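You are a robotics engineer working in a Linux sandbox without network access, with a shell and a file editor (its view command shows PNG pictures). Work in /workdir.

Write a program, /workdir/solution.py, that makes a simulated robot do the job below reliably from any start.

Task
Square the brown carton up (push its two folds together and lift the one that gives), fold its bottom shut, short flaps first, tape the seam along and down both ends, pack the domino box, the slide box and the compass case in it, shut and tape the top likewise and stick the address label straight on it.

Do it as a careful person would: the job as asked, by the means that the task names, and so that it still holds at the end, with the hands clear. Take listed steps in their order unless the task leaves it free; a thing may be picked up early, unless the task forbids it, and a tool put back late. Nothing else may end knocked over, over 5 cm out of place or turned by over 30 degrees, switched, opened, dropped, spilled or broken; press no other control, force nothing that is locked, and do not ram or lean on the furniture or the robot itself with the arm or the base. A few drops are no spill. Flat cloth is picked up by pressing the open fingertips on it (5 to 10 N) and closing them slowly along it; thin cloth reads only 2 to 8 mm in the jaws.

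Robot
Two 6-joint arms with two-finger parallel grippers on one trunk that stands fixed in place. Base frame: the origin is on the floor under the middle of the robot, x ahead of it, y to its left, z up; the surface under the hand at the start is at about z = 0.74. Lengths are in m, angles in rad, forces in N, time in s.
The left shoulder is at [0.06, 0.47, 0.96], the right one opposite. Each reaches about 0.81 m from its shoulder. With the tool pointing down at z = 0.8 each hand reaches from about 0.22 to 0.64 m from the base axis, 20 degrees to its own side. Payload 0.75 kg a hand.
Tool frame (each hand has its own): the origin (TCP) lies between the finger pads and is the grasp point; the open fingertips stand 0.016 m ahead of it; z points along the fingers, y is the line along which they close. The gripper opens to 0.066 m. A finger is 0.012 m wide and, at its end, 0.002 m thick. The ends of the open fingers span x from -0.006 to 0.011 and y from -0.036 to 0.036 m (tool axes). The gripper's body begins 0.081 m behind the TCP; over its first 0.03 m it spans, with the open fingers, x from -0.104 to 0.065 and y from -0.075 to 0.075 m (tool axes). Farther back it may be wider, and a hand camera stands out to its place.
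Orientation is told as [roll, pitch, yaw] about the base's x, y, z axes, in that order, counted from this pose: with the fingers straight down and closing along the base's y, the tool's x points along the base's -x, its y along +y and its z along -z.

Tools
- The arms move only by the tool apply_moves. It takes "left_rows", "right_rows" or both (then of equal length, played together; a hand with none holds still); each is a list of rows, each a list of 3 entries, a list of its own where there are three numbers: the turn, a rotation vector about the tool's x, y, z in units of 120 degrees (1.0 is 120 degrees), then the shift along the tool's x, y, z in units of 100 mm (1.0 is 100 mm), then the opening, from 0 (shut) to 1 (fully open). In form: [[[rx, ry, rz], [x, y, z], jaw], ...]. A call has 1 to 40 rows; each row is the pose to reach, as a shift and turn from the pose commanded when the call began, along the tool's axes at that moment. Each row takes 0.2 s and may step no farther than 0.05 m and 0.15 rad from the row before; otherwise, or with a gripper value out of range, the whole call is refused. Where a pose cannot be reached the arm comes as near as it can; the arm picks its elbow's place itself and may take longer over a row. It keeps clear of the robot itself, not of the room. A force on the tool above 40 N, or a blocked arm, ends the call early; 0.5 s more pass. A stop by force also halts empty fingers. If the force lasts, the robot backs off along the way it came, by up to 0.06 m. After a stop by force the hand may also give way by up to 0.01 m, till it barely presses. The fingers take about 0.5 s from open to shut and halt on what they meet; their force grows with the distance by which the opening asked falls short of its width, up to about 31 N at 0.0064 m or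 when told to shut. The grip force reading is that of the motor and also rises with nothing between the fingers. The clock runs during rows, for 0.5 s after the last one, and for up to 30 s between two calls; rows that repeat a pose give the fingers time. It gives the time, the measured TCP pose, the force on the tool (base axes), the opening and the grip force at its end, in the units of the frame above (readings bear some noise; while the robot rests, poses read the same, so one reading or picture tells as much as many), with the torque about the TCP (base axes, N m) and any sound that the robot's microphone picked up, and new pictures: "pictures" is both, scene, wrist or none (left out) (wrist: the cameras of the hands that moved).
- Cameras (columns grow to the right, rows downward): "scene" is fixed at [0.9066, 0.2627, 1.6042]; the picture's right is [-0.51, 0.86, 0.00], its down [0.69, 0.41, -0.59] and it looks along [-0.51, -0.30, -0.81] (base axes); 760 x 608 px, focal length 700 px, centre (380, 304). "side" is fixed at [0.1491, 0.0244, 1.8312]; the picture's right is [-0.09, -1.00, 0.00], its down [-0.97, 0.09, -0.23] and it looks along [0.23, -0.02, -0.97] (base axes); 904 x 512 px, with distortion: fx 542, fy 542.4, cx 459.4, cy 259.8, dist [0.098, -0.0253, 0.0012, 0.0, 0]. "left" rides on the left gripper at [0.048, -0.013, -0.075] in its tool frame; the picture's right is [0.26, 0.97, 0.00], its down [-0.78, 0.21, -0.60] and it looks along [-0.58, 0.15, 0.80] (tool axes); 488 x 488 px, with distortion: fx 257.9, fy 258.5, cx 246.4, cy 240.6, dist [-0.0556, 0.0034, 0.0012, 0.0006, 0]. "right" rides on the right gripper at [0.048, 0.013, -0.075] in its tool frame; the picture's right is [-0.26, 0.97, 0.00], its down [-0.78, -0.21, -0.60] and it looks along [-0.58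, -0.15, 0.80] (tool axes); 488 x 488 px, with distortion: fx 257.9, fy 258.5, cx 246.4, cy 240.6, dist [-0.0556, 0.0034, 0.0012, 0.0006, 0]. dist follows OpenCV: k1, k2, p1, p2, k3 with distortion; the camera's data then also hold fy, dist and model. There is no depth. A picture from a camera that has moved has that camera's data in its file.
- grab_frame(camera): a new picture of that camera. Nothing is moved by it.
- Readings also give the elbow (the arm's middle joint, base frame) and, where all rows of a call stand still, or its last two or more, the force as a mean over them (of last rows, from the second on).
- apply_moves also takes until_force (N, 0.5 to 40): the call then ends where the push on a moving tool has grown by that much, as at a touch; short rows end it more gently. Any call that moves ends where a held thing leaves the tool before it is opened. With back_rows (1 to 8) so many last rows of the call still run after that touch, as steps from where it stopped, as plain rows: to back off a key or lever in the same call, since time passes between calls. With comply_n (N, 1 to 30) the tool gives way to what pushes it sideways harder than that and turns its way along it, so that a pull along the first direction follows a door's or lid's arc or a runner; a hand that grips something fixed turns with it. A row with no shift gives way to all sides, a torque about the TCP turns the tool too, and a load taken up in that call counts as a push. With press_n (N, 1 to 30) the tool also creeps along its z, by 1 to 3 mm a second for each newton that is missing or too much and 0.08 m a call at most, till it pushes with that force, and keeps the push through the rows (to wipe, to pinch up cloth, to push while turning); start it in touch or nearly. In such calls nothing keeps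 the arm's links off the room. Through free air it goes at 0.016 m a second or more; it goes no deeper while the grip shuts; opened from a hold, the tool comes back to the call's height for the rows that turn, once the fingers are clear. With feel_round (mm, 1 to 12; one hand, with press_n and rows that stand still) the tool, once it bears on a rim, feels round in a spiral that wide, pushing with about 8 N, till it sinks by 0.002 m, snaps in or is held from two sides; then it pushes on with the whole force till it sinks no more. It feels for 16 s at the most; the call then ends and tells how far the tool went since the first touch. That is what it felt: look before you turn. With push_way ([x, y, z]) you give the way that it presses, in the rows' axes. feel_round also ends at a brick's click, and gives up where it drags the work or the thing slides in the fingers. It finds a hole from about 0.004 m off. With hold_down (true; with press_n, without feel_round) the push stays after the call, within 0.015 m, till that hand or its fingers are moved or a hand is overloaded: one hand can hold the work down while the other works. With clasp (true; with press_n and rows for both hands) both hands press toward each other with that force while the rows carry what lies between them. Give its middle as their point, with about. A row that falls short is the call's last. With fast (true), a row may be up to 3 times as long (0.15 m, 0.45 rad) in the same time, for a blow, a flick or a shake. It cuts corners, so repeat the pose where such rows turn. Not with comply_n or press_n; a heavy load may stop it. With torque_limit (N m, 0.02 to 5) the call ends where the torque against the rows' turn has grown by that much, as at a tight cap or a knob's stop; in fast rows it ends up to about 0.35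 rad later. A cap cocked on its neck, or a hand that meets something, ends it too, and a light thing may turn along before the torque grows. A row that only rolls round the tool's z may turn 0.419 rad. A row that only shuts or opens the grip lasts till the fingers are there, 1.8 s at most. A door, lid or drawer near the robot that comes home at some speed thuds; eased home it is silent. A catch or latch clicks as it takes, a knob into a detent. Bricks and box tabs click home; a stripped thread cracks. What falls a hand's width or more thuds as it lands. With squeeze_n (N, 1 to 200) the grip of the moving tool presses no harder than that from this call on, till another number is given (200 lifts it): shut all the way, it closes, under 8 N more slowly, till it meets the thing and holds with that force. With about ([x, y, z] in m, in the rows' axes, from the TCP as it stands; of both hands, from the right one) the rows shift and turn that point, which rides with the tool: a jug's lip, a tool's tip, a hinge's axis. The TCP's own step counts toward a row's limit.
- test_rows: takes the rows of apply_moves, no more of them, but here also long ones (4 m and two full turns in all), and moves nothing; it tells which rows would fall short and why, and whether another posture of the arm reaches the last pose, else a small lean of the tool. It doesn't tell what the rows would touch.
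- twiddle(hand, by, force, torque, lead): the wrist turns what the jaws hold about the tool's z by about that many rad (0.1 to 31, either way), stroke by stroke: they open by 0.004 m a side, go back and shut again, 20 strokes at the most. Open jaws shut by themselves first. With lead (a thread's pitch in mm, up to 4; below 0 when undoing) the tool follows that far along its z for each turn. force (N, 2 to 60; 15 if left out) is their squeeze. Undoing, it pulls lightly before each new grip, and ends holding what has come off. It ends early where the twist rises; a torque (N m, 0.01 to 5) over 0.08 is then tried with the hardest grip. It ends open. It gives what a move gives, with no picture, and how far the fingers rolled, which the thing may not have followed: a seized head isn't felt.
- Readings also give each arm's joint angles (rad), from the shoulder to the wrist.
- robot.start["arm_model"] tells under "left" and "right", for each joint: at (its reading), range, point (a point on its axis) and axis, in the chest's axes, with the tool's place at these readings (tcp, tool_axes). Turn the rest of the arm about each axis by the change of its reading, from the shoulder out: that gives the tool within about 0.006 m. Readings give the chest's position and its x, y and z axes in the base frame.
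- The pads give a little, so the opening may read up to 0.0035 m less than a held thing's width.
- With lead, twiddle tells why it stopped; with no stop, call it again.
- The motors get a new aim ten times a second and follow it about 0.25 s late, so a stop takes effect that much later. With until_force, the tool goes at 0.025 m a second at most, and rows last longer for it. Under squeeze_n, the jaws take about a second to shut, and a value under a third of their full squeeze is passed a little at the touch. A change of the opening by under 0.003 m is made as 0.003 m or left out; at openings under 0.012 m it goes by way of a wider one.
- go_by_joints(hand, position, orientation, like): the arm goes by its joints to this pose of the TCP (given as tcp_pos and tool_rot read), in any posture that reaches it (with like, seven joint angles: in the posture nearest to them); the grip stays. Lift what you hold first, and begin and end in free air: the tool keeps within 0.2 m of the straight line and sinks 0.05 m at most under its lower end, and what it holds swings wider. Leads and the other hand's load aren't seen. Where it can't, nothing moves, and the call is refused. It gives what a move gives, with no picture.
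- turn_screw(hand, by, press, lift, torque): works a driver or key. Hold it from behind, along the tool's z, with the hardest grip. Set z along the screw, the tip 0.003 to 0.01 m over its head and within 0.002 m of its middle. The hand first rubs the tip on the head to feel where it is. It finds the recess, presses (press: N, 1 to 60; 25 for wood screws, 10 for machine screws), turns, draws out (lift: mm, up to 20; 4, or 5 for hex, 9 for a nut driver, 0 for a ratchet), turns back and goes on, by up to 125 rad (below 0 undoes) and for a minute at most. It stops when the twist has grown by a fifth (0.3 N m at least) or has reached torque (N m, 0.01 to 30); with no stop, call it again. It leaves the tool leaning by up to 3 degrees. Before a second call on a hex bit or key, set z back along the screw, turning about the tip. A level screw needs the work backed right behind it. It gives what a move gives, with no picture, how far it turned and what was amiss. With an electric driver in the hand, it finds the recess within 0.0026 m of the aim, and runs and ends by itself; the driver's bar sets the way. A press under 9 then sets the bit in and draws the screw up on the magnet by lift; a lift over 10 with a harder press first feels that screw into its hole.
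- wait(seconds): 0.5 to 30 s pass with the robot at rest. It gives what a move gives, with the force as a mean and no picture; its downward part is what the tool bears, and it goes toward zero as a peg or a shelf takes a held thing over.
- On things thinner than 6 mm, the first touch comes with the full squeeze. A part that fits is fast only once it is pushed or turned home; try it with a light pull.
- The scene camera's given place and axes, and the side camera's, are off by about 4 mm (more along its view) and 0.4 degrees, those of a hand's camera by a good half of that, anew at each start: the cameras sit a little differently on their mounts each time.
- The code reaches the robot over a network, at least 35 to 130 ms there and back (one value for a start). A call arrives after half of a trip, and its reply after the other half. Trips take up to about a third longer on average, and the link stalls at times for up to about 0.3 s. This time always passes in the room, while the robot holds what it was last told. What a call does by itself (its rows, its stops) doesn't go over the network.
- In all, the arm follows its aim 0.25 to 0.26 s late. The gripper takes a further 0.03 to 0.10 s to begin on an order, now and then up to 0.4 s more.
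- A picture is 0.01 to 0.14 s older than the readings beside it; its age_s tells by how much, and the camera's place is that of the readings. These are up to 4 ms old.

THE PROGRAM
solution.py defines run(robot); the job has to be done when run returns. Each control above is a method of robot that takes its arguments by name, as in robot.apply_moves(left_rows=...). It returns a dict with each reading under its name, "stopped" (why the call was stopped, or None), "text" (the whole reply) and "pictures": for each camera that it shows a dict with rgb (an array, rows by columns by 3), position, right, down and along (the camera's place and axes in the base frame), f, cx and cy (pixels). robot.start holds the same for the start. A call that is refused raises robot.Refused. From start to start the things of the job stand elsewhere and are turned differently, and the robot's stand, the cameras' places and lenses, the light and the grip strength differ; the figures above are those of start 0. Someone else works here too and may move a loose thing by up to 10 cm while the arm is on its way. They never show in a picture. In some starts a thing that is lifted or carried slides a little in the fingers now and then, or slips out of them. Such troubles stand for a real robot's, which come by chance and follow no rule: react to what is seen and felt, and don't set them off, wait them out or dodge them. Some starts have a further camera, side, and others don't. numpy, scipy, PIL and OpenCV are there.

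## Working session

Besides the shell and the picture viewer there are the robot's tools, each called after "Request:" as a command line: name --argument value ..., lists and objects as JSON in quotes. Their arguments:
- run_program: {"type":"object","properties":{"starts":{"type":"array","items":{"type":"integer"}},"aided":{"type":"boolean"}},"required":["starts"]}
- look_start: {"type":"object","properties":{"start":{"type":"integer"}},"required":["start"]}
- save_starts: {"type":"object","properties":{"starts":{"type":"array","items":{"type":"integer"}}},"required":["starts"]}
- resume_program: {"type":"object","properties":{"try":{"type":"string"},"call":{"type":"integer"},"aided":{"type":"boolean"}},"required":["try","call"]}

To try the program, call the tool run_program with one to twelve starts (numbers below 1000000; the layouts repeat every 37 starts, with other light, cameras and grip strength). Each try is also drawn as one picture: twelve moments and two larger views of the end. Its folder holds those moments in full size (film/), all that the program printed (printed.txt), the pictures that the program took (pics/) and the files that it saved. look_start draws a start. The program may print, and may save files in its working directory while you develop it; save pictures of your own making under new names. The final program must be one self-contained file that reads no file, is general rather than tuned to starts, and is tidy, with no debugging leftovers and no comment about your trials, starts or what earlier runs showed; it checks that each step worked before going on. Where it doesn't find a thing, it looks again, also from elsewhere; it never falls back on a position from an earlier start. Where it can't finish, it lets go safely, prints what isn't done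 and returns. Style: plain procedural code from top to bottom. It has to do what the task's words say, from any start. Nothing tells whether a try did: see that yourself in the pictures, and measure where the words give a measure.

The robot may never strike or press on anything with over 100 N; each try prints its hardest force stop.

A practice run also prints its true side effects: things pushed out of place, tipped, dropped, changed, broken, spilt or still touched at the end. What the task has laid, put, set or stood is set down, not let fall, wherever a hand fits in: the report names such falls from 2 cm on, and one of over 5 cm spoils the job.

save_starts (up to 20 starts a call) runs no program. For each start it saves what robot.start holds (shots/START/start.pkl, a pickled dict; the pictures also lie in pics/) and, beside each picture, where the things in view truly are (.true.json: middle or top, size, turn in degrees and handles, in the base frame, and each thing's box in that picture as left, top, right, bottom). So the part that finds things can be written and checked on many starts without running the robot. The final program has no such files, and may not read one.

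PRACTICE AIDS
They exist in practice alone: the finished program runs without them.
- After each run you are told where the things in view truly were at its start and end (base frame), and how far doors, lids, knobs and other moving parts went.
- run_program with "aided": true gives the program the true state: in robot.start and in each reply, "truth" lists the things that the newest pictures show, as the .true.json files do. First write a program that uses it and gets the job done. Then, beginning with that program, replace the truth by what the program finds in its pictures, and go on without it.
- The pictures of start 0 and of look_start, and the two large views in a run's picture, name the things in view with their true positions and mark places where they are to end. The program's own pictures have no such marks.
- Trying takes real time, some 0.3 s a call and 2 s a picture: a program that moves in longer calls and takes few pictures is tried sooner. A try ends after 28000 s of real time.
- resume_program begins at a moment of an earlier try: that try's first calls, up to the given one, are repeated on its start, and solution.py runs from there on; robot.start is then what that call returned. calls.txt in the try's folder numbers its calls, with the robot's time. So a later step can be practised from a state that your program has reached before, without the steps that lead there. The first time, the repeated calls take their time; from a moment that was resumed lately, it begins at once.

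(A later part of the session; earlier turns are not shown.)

View /workdir/tmp/m0.jpg

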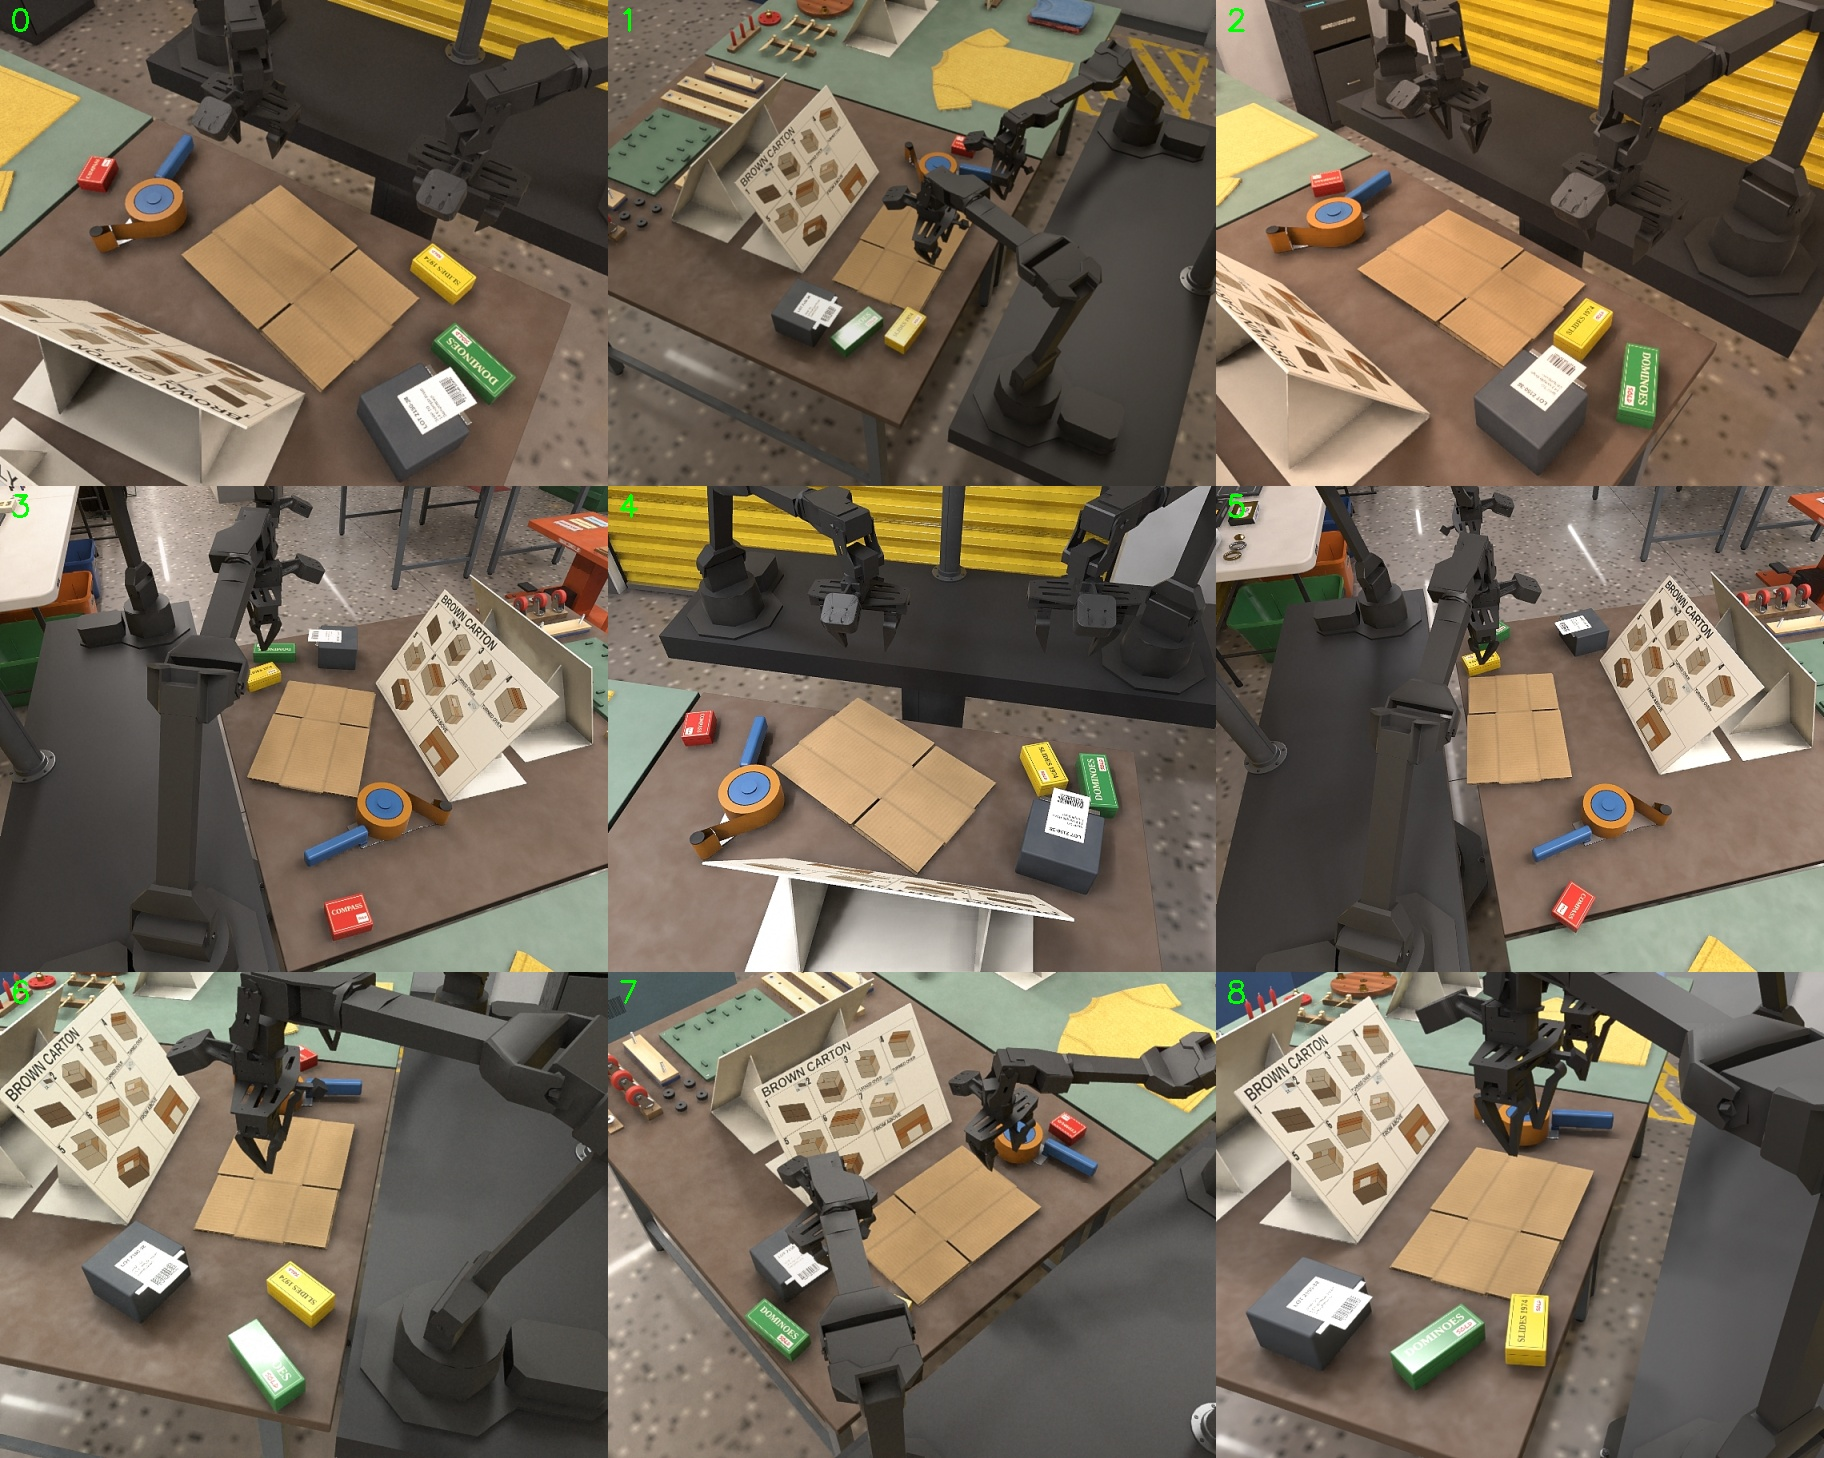

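View /workdir/tmp/m1.jpg

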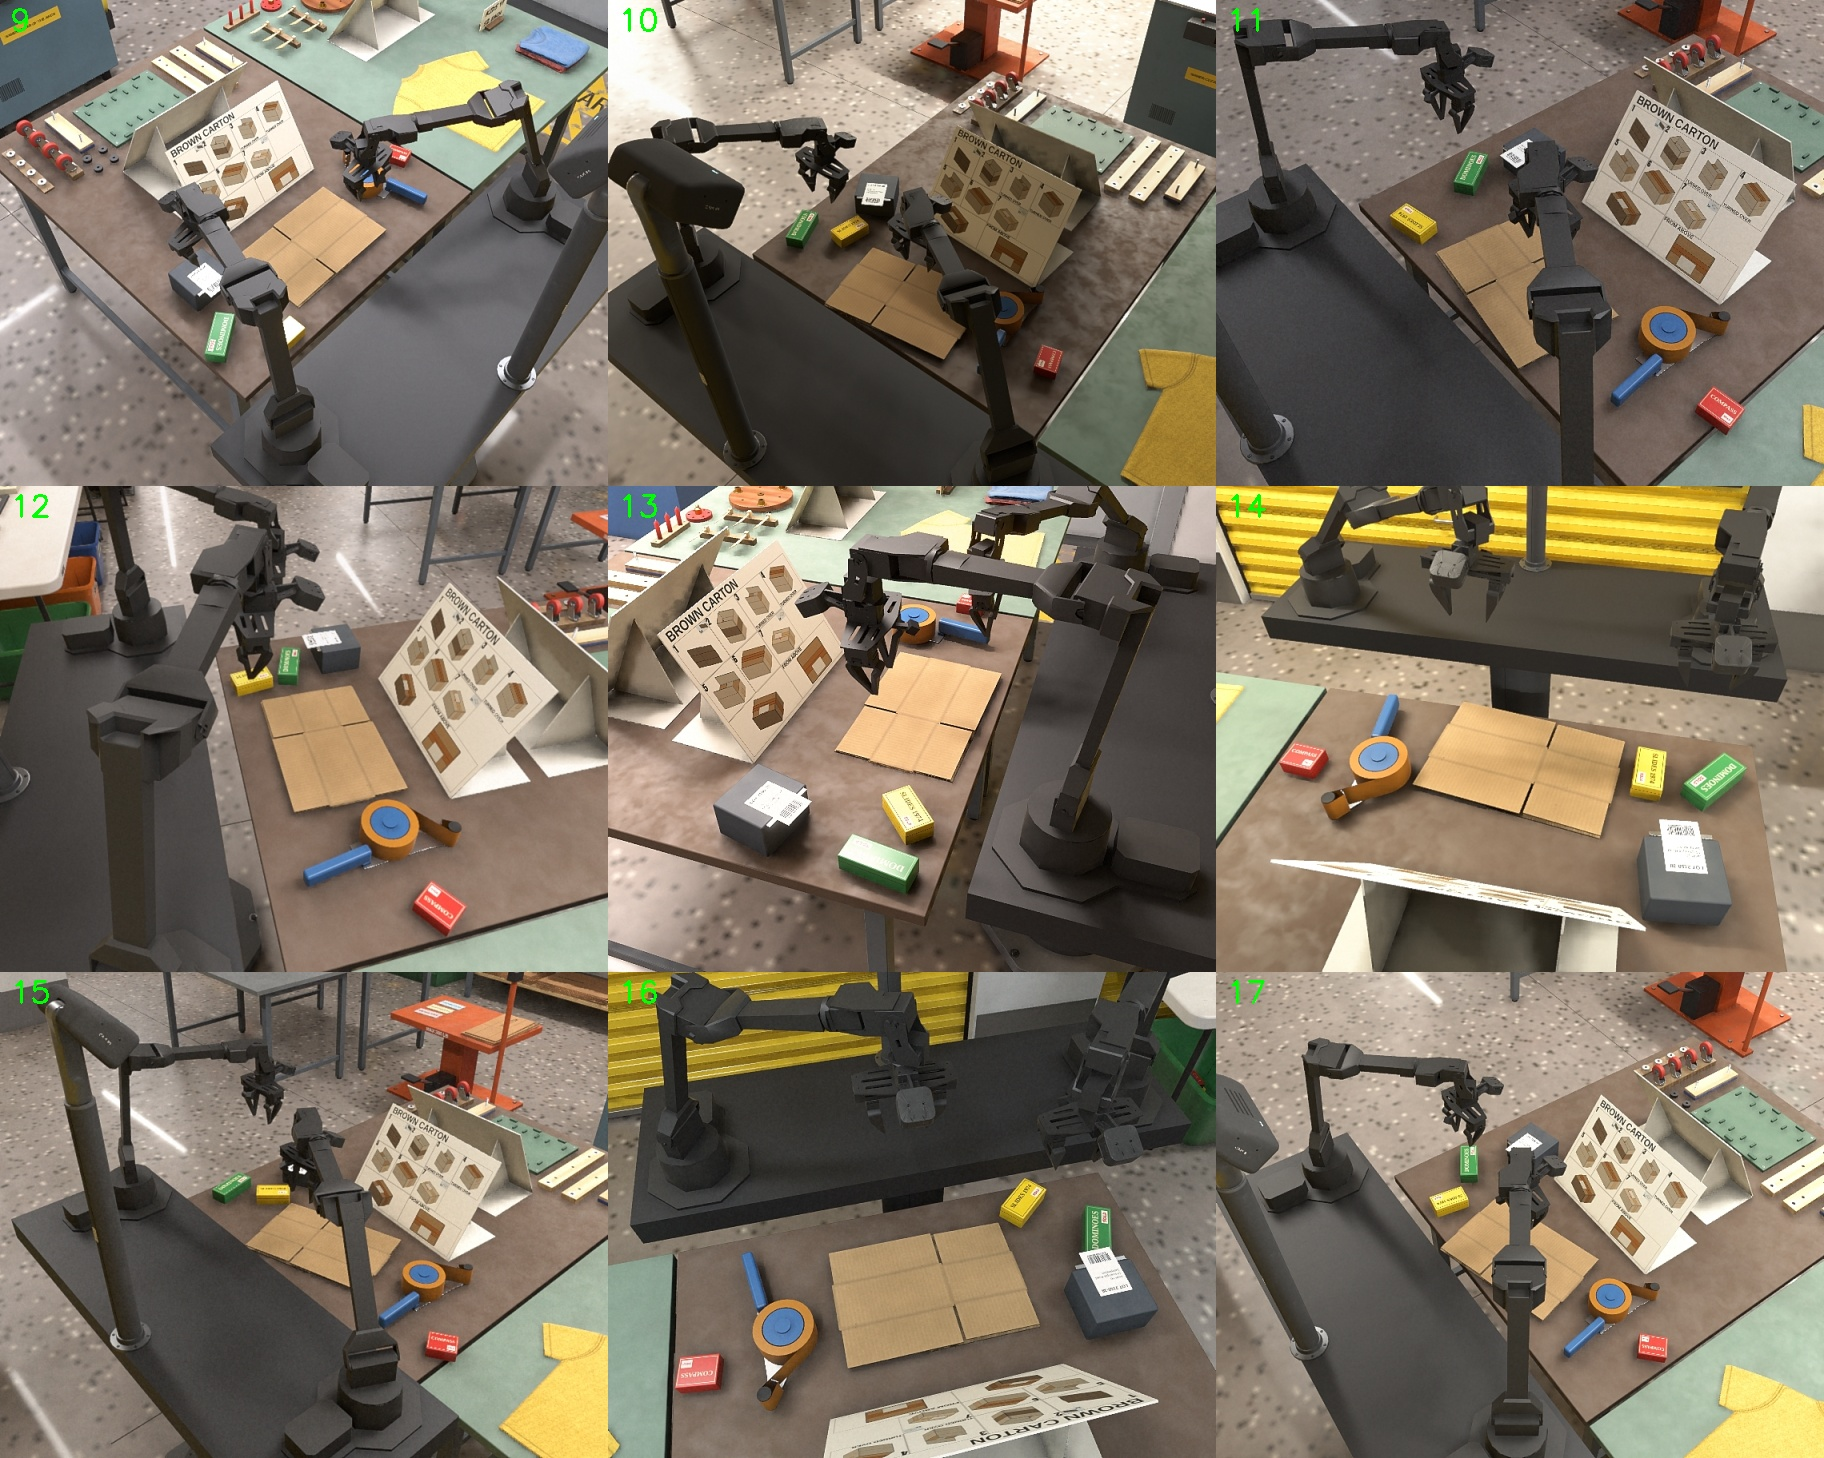

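```bash
cd /workdir; python3 -c "
import mujoco; print(mujoco.__version__)"; python3 - <<'E'
import cv2, numpy as np
ims=[]
for s in range(12):
    im=cv2.imread(f'shots/{s}/pics/000_side.png')
    im=cv2.resize(im,(640,362),interpolation=cv2.INTER_AREA)
    cv2.putText(im,str(s),(10,30),0,1,(0,255,0),2)
    ims.append(im)
cv2.imwrite('tmp/s0.jpg',np.vstack([np.hstack(ims[i*3:i*3+3]) for i in range(4)]))
E
```

```text
3.10.0
```

View /workdir/tmp/s0.jpg

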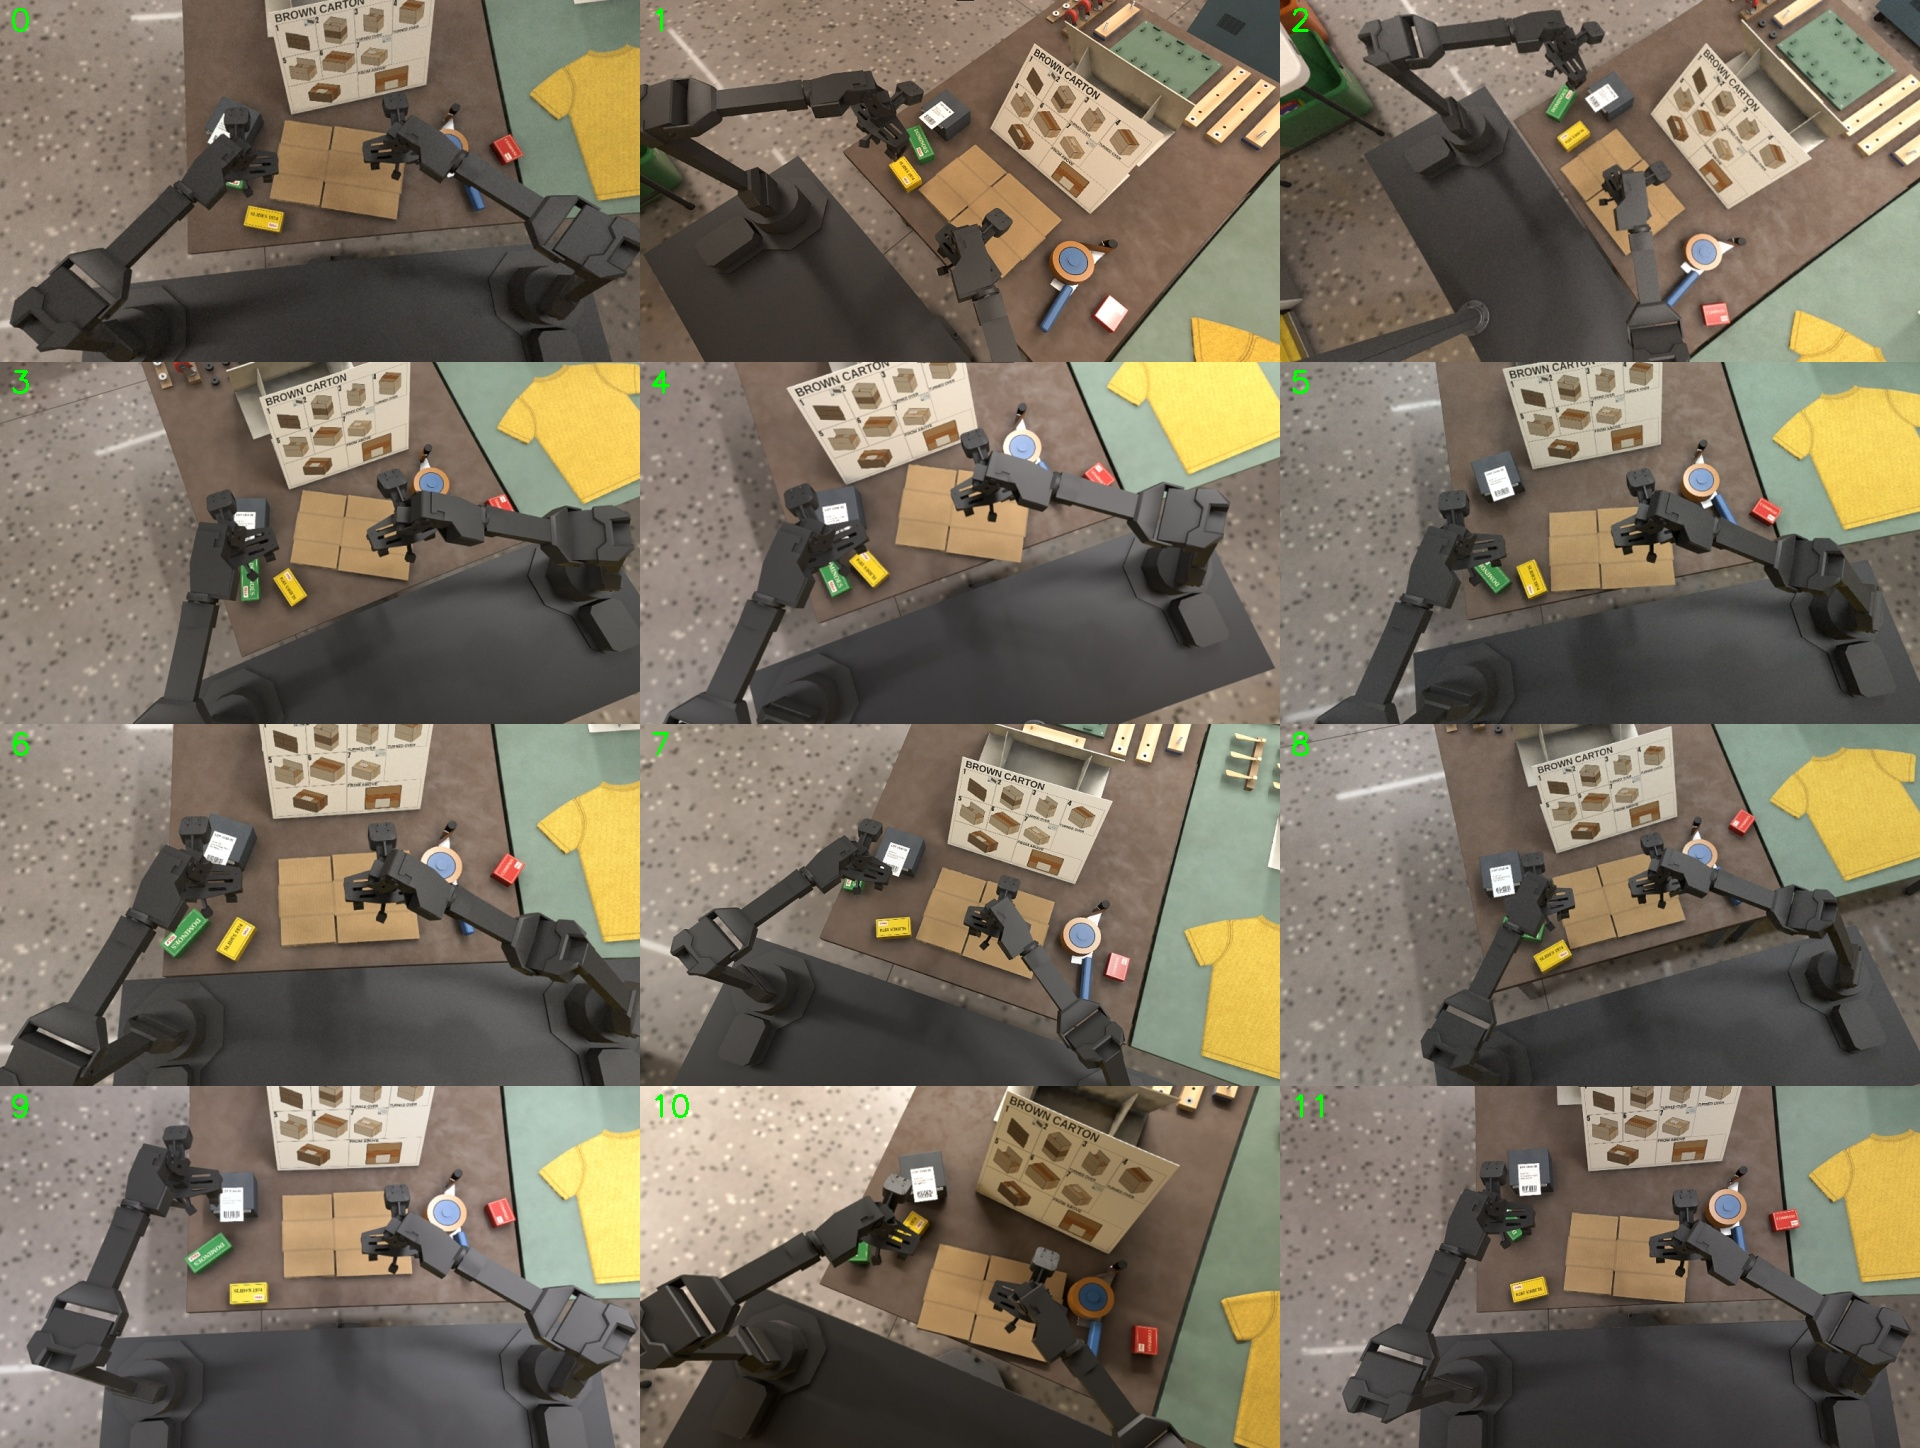

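```bash
cd /workdir; python3 - <<'E'
import cv2, numpy as np
a=cv2.imread('shots/11/pics/000_scene.png')[90:400,440:760]
b=cv2.imread('shots/13/pics/000_scene.png')[50:360,40:360]
c=cv2.imread('shots/5/pics/000_scene.png')[300:500,370:600]
d=cv2.imread('shots/0/pics/000_scene.png')[150:350,70:300]
cv2.imwrite('tmp/a.png',np.hstack([cv2.resize(x,None,fx=3,fy=3,interpolation=cv2.INTER_CUBIC) for x in (a,b)]))
cv2.imwrite('tmp/b.png',np.hstack([cv2.resize(x,None,fx=4,fy=4,interpolation=cv2.INTER_CUBIC) for x in (c,d)]))
E
```

```text
(no output)
```

View /workdir/tmp/a.png

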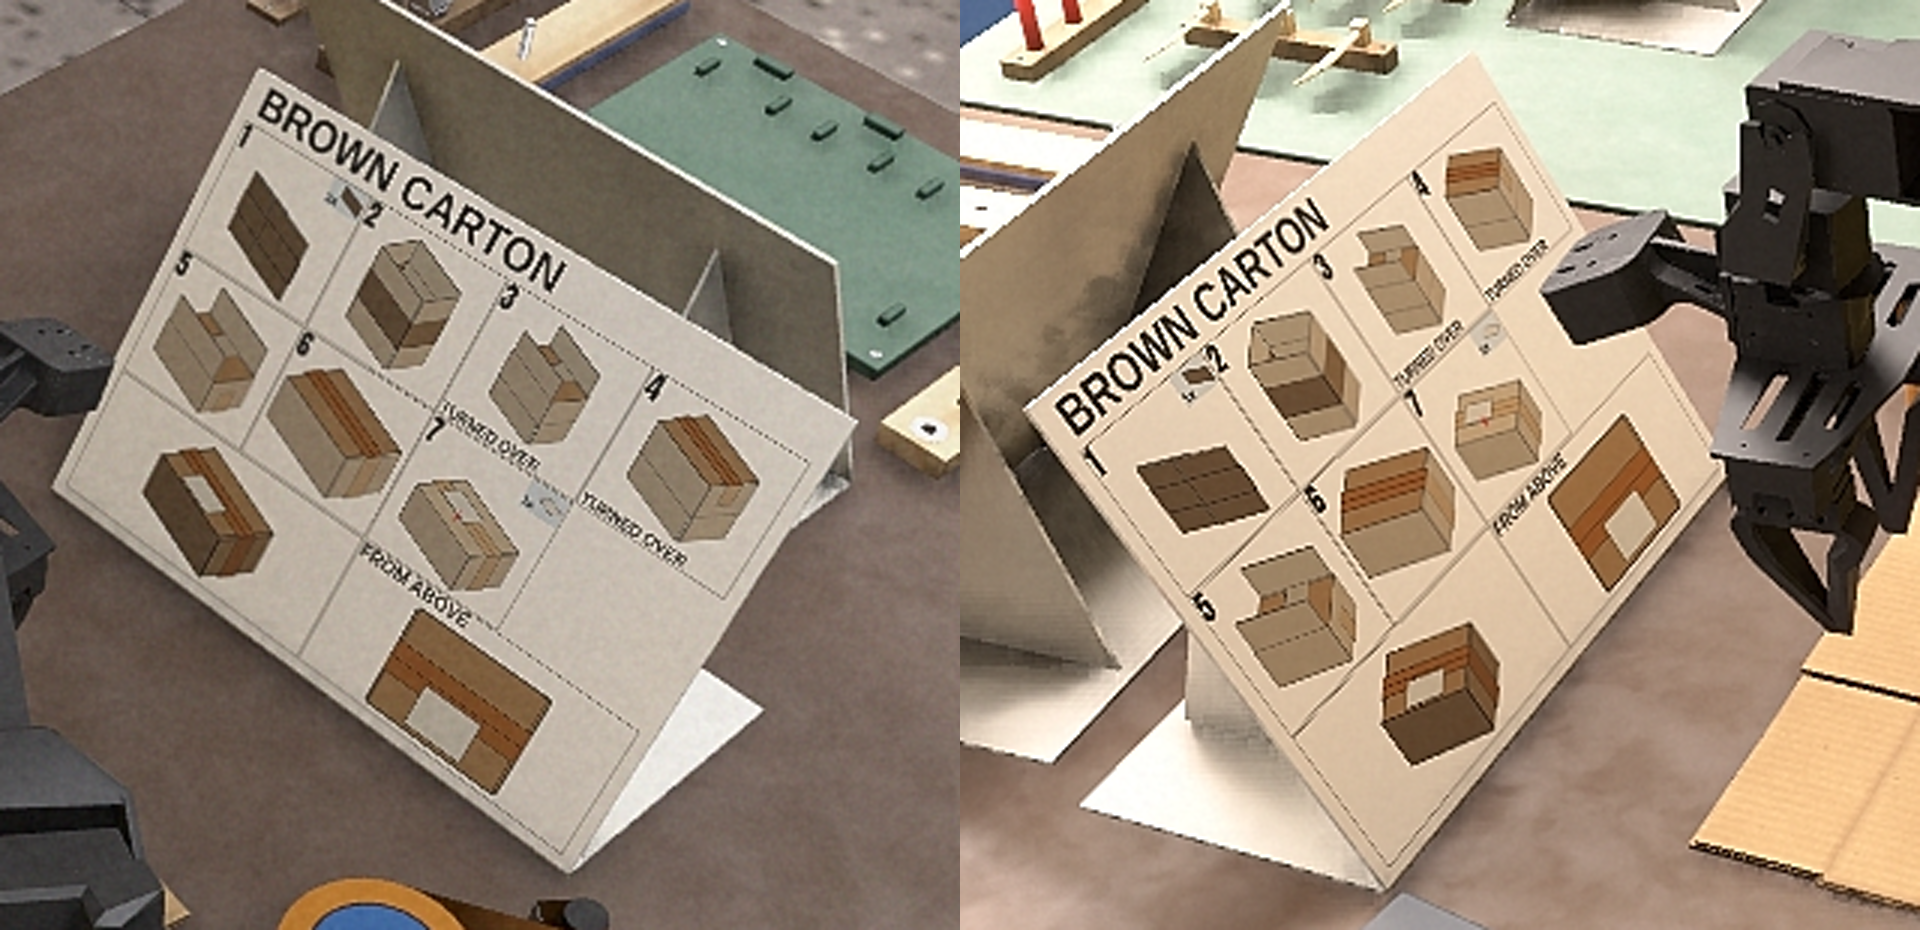

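View /workdir/tmp/b.png

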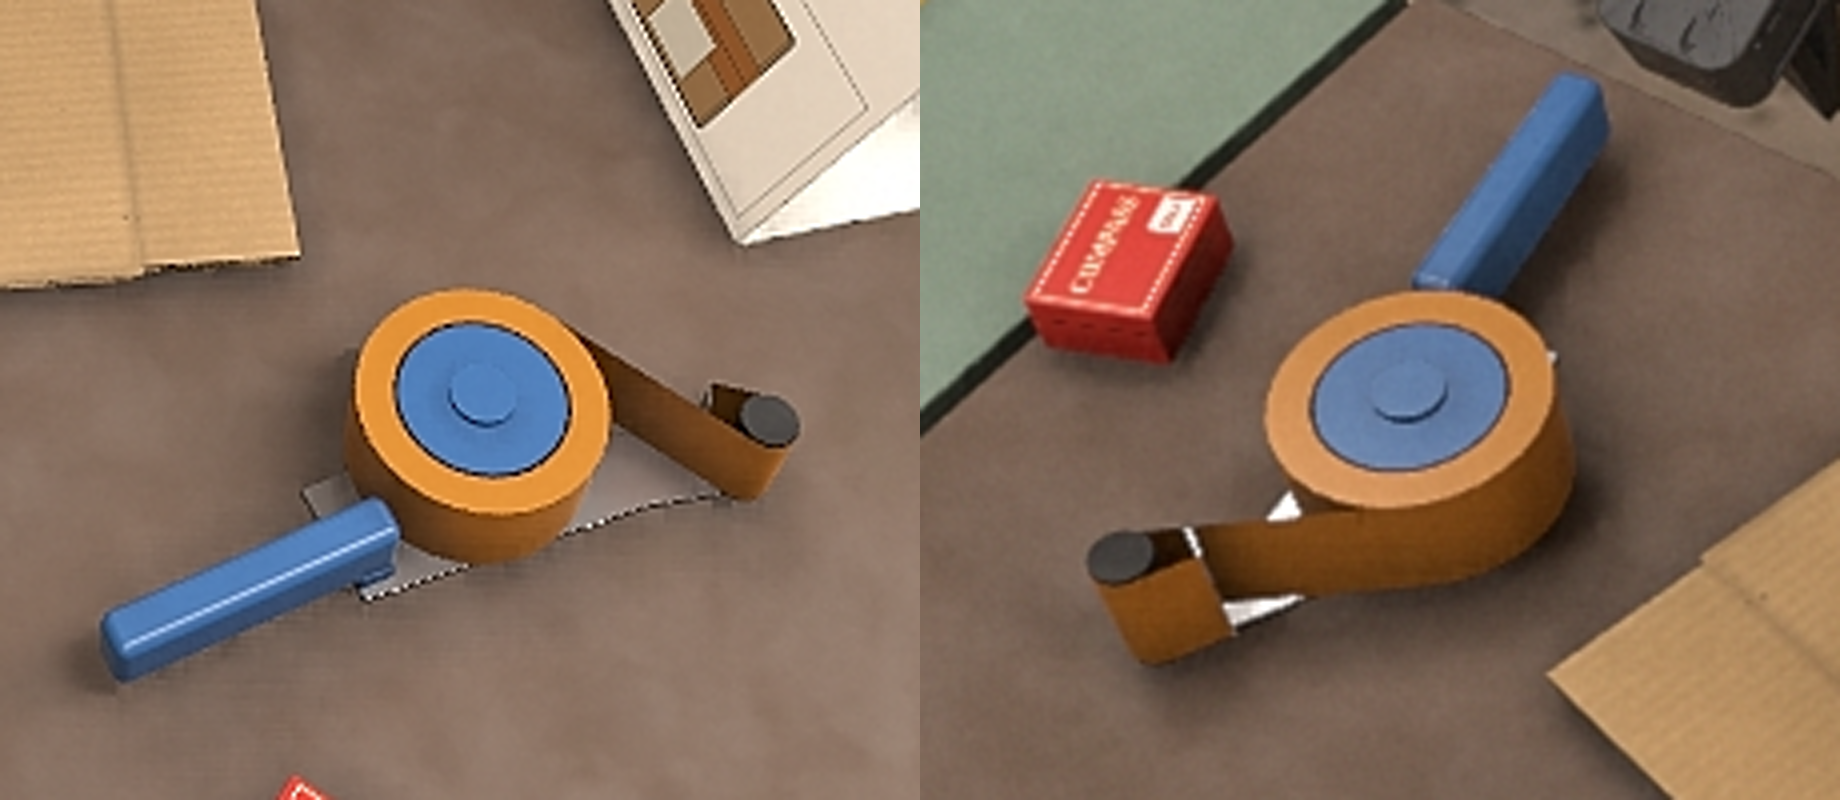

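Request:
save_starts --starts '[37,38,39,40,41,42,43,44,100,201,302,1003,2004,30005,40006,500007,600008,7777,8888,99999]'

```text
shots/37: start.pkl, pics/000_scene.true.json, pics/000_right.true.json, pics/000_left.true.json, pics/000_side.true.json
shots/38: start.pkl, pics/000_scene.true.json, pics/000_right.true.json, pics/000_left.true.json, pics/000_side.true.json
shots/39: start.pkl, pics/000_scene.true.json, pics/000_right.true.json, pics/000_left.true.json, pics/000_side.true.json
shots/40: start.pkl, pics/000_scene.true.json, pics/000_right.true.json, pics/000_left.true.json, pics/000_side.true.json
shots/41: start.pkl, pics/000_scene.true.json, pics/000_right.true.json, pics/000_left.true.json, pics/000_side.true.json
shots/42: start.pkl, pics/000_scene.true.json, pics/000_right.true.json, pics/000_left.true.json, pics/000_side.true.json
shots/43: start.pkl, pics/000_scene.true.json, pics/000_right.true.json, pics/000_left.true.json, pics/000_side.true.json
shots/44: start.pkl, pics/000_scene.true.json, pics/000_right.true.json, pics/000_left.true.json, pics/000_side.true.json
shots/100: start.pkl, pics/000_scene.true.json, pics/000_right.true.json, pics/000_left.true.json, pics/000_side.true.json
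shots/201: start.pkl, pics/000_scene.true.json, pics/000_right.true.json, pics/000_left.true.json, pics/000_side.true.json
shots/302: start.pkl, pics/000_scene.true.json, pics/000_right.true.json, pics/000_left.true.json, pics/000_side.true.json
shots/1003: start.pkl, pics/000_scene.true.json, pics/000_right.true.json, pics/000_left.true.json, pics/000_side.true.json
shots/2004: start.pkl, pics/000_scene.true.json, pics/000_right.true.json, pics/000_left.true.json, pics/000_side.true.json
shots/30005: start.pkl, pics/000_scene.true.json, pics/000_right.true.json, pics/000_left.true.json, pics/000_side.true.json
shots/40006: start.pkl, pics/000_scene.true.json, pics/000_right.true.json, pics/000_left.true.json, pics/000_side.true.json
shots/500007: start.pkl, pics/000_scene.true.json, pics/000_right.true.json, pics/000_left.true.json, pics/000_side.true.json
shots/600008: start.pkl, pics/000_scene.true.json, pics/000_right.true.json, pics/000_left.true.json, pics/000_side.true.json
shots/7777: start.pkl, pics/000_scene.true.json, pics/000_right.true.json, pics/000_left.true.json, pics/000_side.true.json
shots/8888: start.pkl, pics/000_scene.true.json, pics/000_right.true.json, pics/000_left.true.json, pics/000_side.true.json
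shots/99999: start.pkl, pics/000_scene.true.json, pics/000_right.true.json, pics/000_left.true.json, pics/000_side.true.json
```

```bash
mkdir -p /workdir/dev; cd /workdir/dev; cat > lib0.py <<'E'
import numpy as np, cv2, time, json, pickle
from scipy.spatial.transform import Rotation as Rot
np.set_printoptions(precision=4, suppress=True, linewidth=200)
DOWN = np.diag([-1.0, 1.0, -1.0])
S = {'cmd': {}, 'jaw': {}, 'n': 0}
G = {}
def unit(v):
    v = np.asarray(v, float); return v / np.linalg.norm(v)
def rot(axis, deg):
    return Rot.from_rotvec(unit(axis) * np.radians(deg)).as_matrix()
def pose(p, R):
    T = np.eye(4); T[:3, :3] = R; T[:3, 3] = p; return T
def frame(z, y):
    z = unit(z); y = np.asarray(y, float); y = unit(y - z * (y @ z)); return np.column_stack([np.cross(y, z), y, z])
def meas(h, r=None):
    r = r or G['last']
    return pose(r[h + '_tcp_pos'], Rot.from_euler('xyz', r[h + '_tool_rot']).as_matrix() @ DOWN)
def init(robot):
    G['robot'] = robot; G['last'] = robot.start
    for h in ('left', 'right'):
        if h not in S['cmd']:
            S['cmd'][h] = meas(h); S['jaw'][h] = 1.0
def between(A, B, t):
    rv = Rot.from_matrix(A[:3, :3].T @ B[:3, :3]).as_rotvec()
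    return pose(A[:3, 3] + t * (B[:3, 3] - A[:3, 3]), A[:3, :3] @ Rot.from_rotvec(rv * t).as_matrix())
def gap(A, B):
    return np.linalg.norm(A[:3, 3] - B[:3, 3]), Rot.from_matrix(A[:3, :3].T @ B[:3, :3]).magnitude()
def note(r, tag=''):
    G['last'] = r; S['n'] += 1
    s = '#%d %s t=%.1f' % (S['n'], tag, r['time_s'])
    for h in ('left', 'right'):
        M = meas(h); C = S['cmd'][h]
        s += ' | %s p%s e%s r%s F%s w%.4f' % (h[0], np.round(M[:3, 3], 3), np.round((M[:3, 3] - C[:3, 3]) * 1000, 1), np.round(np.degrees(Rot.from_matrix(M[:3, :3] @ C[:3, :3].T).as_rotvec()), 1), np.round(r[h + '_wrist_force'], 1), r[h + '_width'])
    if r['stopped']: s += ' STOP ' + str(r['stopped'])
    print(s)
    extra = [l for l in r['text'].split('\n') if not l.startswith(('left_', 'right_', 'chest', 'time_s'))]
    if extra: print('    ', extra)
    pickle.dump(S, open('state_%04d.pkl' % S['n'], 'wb'))
def move(left=None, right=None, lj=None, rj=None, step=0.03, turn=0.12, hold=0, tag='', **kw):
    way = {'left': left, 'right': right}; jaw = {'left': lj, 'right': rj}
    hands = [h for h in way if way[h] is not None or jaw[h] is not None]
    for h in hands:
        if way[h] is None: way[h] = [S['cmd'][h]]
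        elif not isinstance(way[h], list): way[h] = [way[h]]
        if jaw[h] is not None: S['jaw'][h] = jaw[h]
    m = max(len(way[h]) for h in hands)
    for h in hands: way[h] = [S['cmd'][h]] + way[h] + [way[h][-1]] * (m - len(way[h]))
    seq = {h: [] for h in hands}
    for k in range(m):
        n = 1
        for h in hands:
            d, a = gap(way[h][k], way[h][k + 1]); n = max(n, int(np.ceil(d / step)), int(np.ceil(a / turn)))
        for h in hands: seq[h] += [between(way[h][k], way[h][k + 1], (i + 1) / n) for i in range(n)]
    for h in hands: seq[h] += [seq[h][-1]] * hold
    N = len(seq[hands[0]])
    pics = kw.pop('pictures', None)
    for i in range(0, N, 40):
        args = dict(kw)
        for h in hands:
            inv = np.linalg.inv(S['cmd'][h]); rows = []
            for T in seq[h][i:i + 40]:
                D = inv @ T
                rows.append([(Rot.from_matrix(D[:3, :3]).as_rotvec() / np.radians(120)).tolist(), (D[:3, 3] * 10).tolist(), float(S['jaw'][h])])
            args[h + '_rows'] = rows
        if pics and i + 40 >= N: args['pictures'] = pics
        r = G['robot'].apply_moves(**args)
        for h in hands: S['cmd'][h] = meas(h, r) if r['stopped'] else seq[h][i:i + 40][-1]
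        note(r, tag)
        if r['stopped']: break
    return r
def grab(cam):
    r = G['robot'].grab_frame(camera=cam); S['n'] += 1
    pickle.dump(S, open('state_%04d.pkl' % S['n'], 'wb'))
    return r
def truth(r):
    t = r.get('truth')
    if isinstance(t, dict) and 'things' in t: t = t['things']
    return {x['name']: x for x in t or []}
def aim(h, at, frm, up):
    """tool pose whose camera at frm looks at the point at"""
    s = 1 if h == 'left' else -1
    C = pose([0.048, -0.013 * s, -0.075], frame([-0.58, 0.15 * s, 0.80], [-0.78, 0.21 * s, -0.60]))
    return pose(frm, frame(np.array(at) - frm, up)) @ np.linalg.inv(C)
E
cat > e1.py <<'E'
def run(robot):
    init(robot)
    print(robot.start.get('truth'))
    t0=time.time()
    r=move(right=pose([0.46,-0.35,0.86],DOWN), left=pose([0.5,0.28,0.88],DOWN), hold=2, pictures='wrist')
    print(r['text']); print(r.keys()); print(time.time()-t0)
    r=move(right=pose([0.52,-0.335,0.825],DOWN), left=pose([0.48,0.30,0.84],rot([0,1,0],-30)@DOWN), hold=2, pictures='wrist')
    r=move(right=pose([0.52,-0.27,0.82],rot([0,0,1],-90)@DOWN), left=pose([0.55,0.37,0.84],rot([0,0,1],-90)@DOWN), hold=2, pictures='wrist')
    r=move(right=pose([0.40,-0.30,0.84],rot([0,0,1],-90)@DOWN), left=pose([0.48,0.19,0.80],rot([0,0,1],-100)@DOWN), hold=2, pictures='wrist')
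    r=move(right=pose([0.50,-0.42,0.83],rot([0,0,1],90)@DOWN), left=pose([0.63,0.18,0.92],rot([0,0,1],-20)@rot([0,1,0],-30)@DOWN), hold=2, pictures='wrist')
    r=grab('side'); print(r.keys(), r['text'])
    print(time.time()-t0)
E
cat lib0.py e1.py > ../solution.py
```

```text
(no output)
```

Request:
run_program --starts '[0]' --aided true

```text
start 0: the program ran to its end; ended at 17 s after 6 calls; force stops 0; side effects: none; picture: runs/004_start0/film.png
truly, at the start (base frame, m): brown carton middle [0.463, 0.032, 0.742], turned -105.0 degrees; domino box middle [0.446, 0.289, 0.758], turned -109.0 degrees; brown carton inside top [0.422, 0.043, 0.818], turned -105.0 degrees; slide box middle [0.312, 0.182, 0.758], turned -107.0 degrees; compass case middle [0.447, -0.521, 0.755], turned -160.0 degrees; address label middle [0.557, 0.266, 0.815], turned -120.0 degrees; brown carton back wall middle [0.424, -0.113, 0.751], turned to 178.0 degrees (shut 90.0, open 0.0); brown carton back bottom flap middle [0.341, -0.091, 0.751], turned to 0.0 degrees (shut 90.0, open 0.0); brown carton back top flap middle [0.508, -0.135, 0.751], turned to 0.0 degrees (shut 90.0, open 0.0); brown carton left bottom flap middle [0.392, 0.087, 0.748], turned to 0.0 degrees (shut 90.0, open 0.0); brown carton front bottom flap middle [0.379, 0.054, 0.742], turned to 0.0 degrees (shut 90.0, open 0.0); brown carton left wall middle [0.471, 0.066, 0.748], turned to 2.0 degrees (shut 90.0, open 0.0); blue tape gun middle [0.427, -0.365, 0.769], turned 11.0 degrees; label feeder middle [0.588, 0.248, 0.777], turned -120.0 degrees; brown carton front top flap middle [0.546, 0.01, 0.742], turned to 0.0 degrees (shut 90.0, open 0.0); brown carton left top flap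 middle [0.551, 0.045, 0.748], turned to 0.0 degrees (shut 90.0, open 0.0)
truly, at the end (base frame, m): domino box middle [0.446, 0.289, 0.758], turned -109.0 degrees; brown carton inside top [0.422, 0.043, 0.818], turned -105.0 degrees; slide box middle [0.312, 0.182, 0.758], turned -107.0 degrees; compass case middle [0.447, -0.521, 0.755], turned -160.0 degrees; address label middle [0.556, 0.26, 0.815], turned -121.0 degrees; blue tape gun middle [0.427, -0.365, 0.769], turned 11.0 degrees; label feeder middle [0.588, 0.248, 0.777], turned -120.0 degrees; brown carton left top flap middle [0.551, 0.045, 0.748], turned to 0.0 degrees (shut 90.0, open 0.0); brown carton left wall middle [0.471, 0.066, 0.748], turned to 2.0 degrees (shut 90.0, open 0.0); brown carton front top flap middle [0.546, 0.01, 0.742], turned to 0.0 degrees (shut 90.0, open 0.0); brown carton right top flap middle [0.495, -0.168, 0.744], turned to -0.0 degrees (shut 90.0, open 0.0); brown carton back top flap middle [0.508, -0.135, 0.751], turned to 0.0 degrees (shut 90.0, open 0.0); brown carton right wall middle [0.416, -0.147, 0.744], turned to 2.0 degrees (shut 90.0, open 0.0); brown carton left bottom flap middle [0.392, 0.087, 0.748], turned to 0.0 degrees (shut 90.0, open 0.0); brown carton back wall middle [0.424, -0.113, 0.751], turned to 178.0 degrees (shut 90.0, open 0.0); leaflet middle [0.747, -0.111, 0.873], turned -83.0 degrees
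truly, parts that move: brown carton back wall turns from 90 (shut) to 0 (open) degrees: 178 at the start, 178 to 178 on the way, 178 at the end; brown carton back bottom flap turns from 90 (shut) to 0 (open) degrees: 0 at the start, 0 to 0 on the way, 0 at the end; brown carton back top flap turns from 90 (shut) to 0 (open) degrees: 0 at the start, 0 to 0 on the way, 0 at the end; brown carton left bottom flap turns from 90 (shut) to 0 (open) degrees: 0 at the start, 0 to 0 on the way, 0 at the end; brown carton front bottom flap turns from 90 (shut) to 0 (open) degrees: 0 at the start, 0 to 0 on the way, 0 at the end; brown carton left wall turns from 90 (shut) to 0 (open) degrees: 2 at the start, 2 to 2 on the way, 2 at the end; brown carton front top flap turns from 90 (shut) to 0 (open) degrees: 0 at the start, 0 to 0 on the way, 0 at the end; brown carton left top flap turns from 90 (shut) to 0 (open) degrees: 0 at the start, 0 to 0 on the way, 0 at the end
cp_pos: [0.4618, -0.3502, 0.8658]
right_tool_rot: [0.009, -0.007, -0.003]
right_wrist_force: [1.1, -0.8, 0.8]
right_mean force: [0.58, 0.38, 1.77]
right_ft_torque: [-0.06, 0.13, 0.01]
right_width: 0.066
right_gripper_force: 0.0
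right_joint angles: [0.286, 0.356, 0.0, 1.758, 0.007, 1.019, 0.284]
right_elbow: [0.2141, -0.4249, 1.2199]
left joints allow a turn about the tool's z of: [3.316, -2.618]
right joints allow a turn about the tool's z of: [2.793, -3.316]
chest position: [0.0, -0.0001, 0.9599]
chest axes: [[1.0, 0.0, 0.0], [0.0, 1.0, 0.0], [0.0, 0.0, 1.0]]
dict_keys(['stopped', 'text', 'time_s', 'left_tcp_pos', 'left_tool_rot', 'left_wrist_force', 'left_mean force', 'left_ft_torque', 'left_width', 'left_gripper_force', 'left_joint angles', 'left_elbow', 'right_tcp_pos', 'right_tool_rot', 'right_wrist_force', 'right_mean force', 'right_ft_torque', 'right_width', 'right_gripper_force', 'right_joint angles', 'right_elbow', "left joints allow a turn about the tool's z of", "right joints allow a turn about the tool's z of", 'chest position', 'chest axes', 'truth', 'pictures'])
2.284475803375244
#2  t=4.6 | l p[0.48  0.3   0.834] e[ 0.4  0.4 -6.2] r[0.1 1.  0.2] F[ 3.2 -3.  -1.7] w0.0660 | r p[ 0.518 -0.334  0.827] e[-2.3  1.3  2.1] r[ 0.4  0.1 -0. ] F[-4.1 -0.9  0.9] w0.0660
     ["left joints allow a turn about the tool's z of: [4.014, -1.92]", "right joints allow a turn about the tool's z of: [2.793, -3.316]"]
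#3  t=8.4 | l p[0.547 0.367 0.84 ] e[-2.7 -2.6  0.5] r[-0.9  0.1  0.2] F[-4.   1.4 -0.6] w0.0660 | r p[ 0.52  -0.271  0.823] e[-0.4 -0.7  2.8] r[ 0.6 -0.1  0.4] F[-5.3 -1.5  0.7] w0.0660
     ["left joints allow a turn about the tool's z of: [1.571, -4.363]", "right joints allow a turn about the tool's z of: [1.047, -4.887]"]
#4  t=10.8 | l p[0.519 0.234 0.829] e[38.6 43.8 28.8] r[-0.6 -3.2  7.3] F[-2.5 14.8 22.9] w0.0660 | r p[ 0.401 -0.298  0.837] e[ 0.7  2.2 -3.2] r[0.2 0.5 0.3] F[ 3.3  2.  -0.8] w0.0660
     ["left joints allow a turn about the tool's z of: [1.745, -4.189]", "right joints allow a turn about the tool's z of: [1.047, -5.061]"]
#5  t=17.2 | l p[0.628 0.182 0.919] e[-1.9  1.6 -0.9] r[-0.2  0.4  0.1] F[-5.1  2.9 -0.6] w0.0660 | r p[ 0.498 -0.416  0.83 ] e[-2.5  3.5  0.5] r[0.5 0.  0. ] F[-4.1 -0.9 -0.2] w0.0660
     ["left joints allow a turn about the tool's z of: [3.142, -2.793]", "right joints allow a turn about the tool's z of: [4.538, -1.571]"]
dict_keys(['stopped', 'text', 'taken', 'truth', 'pictures']) taken
16.75747036933899
```

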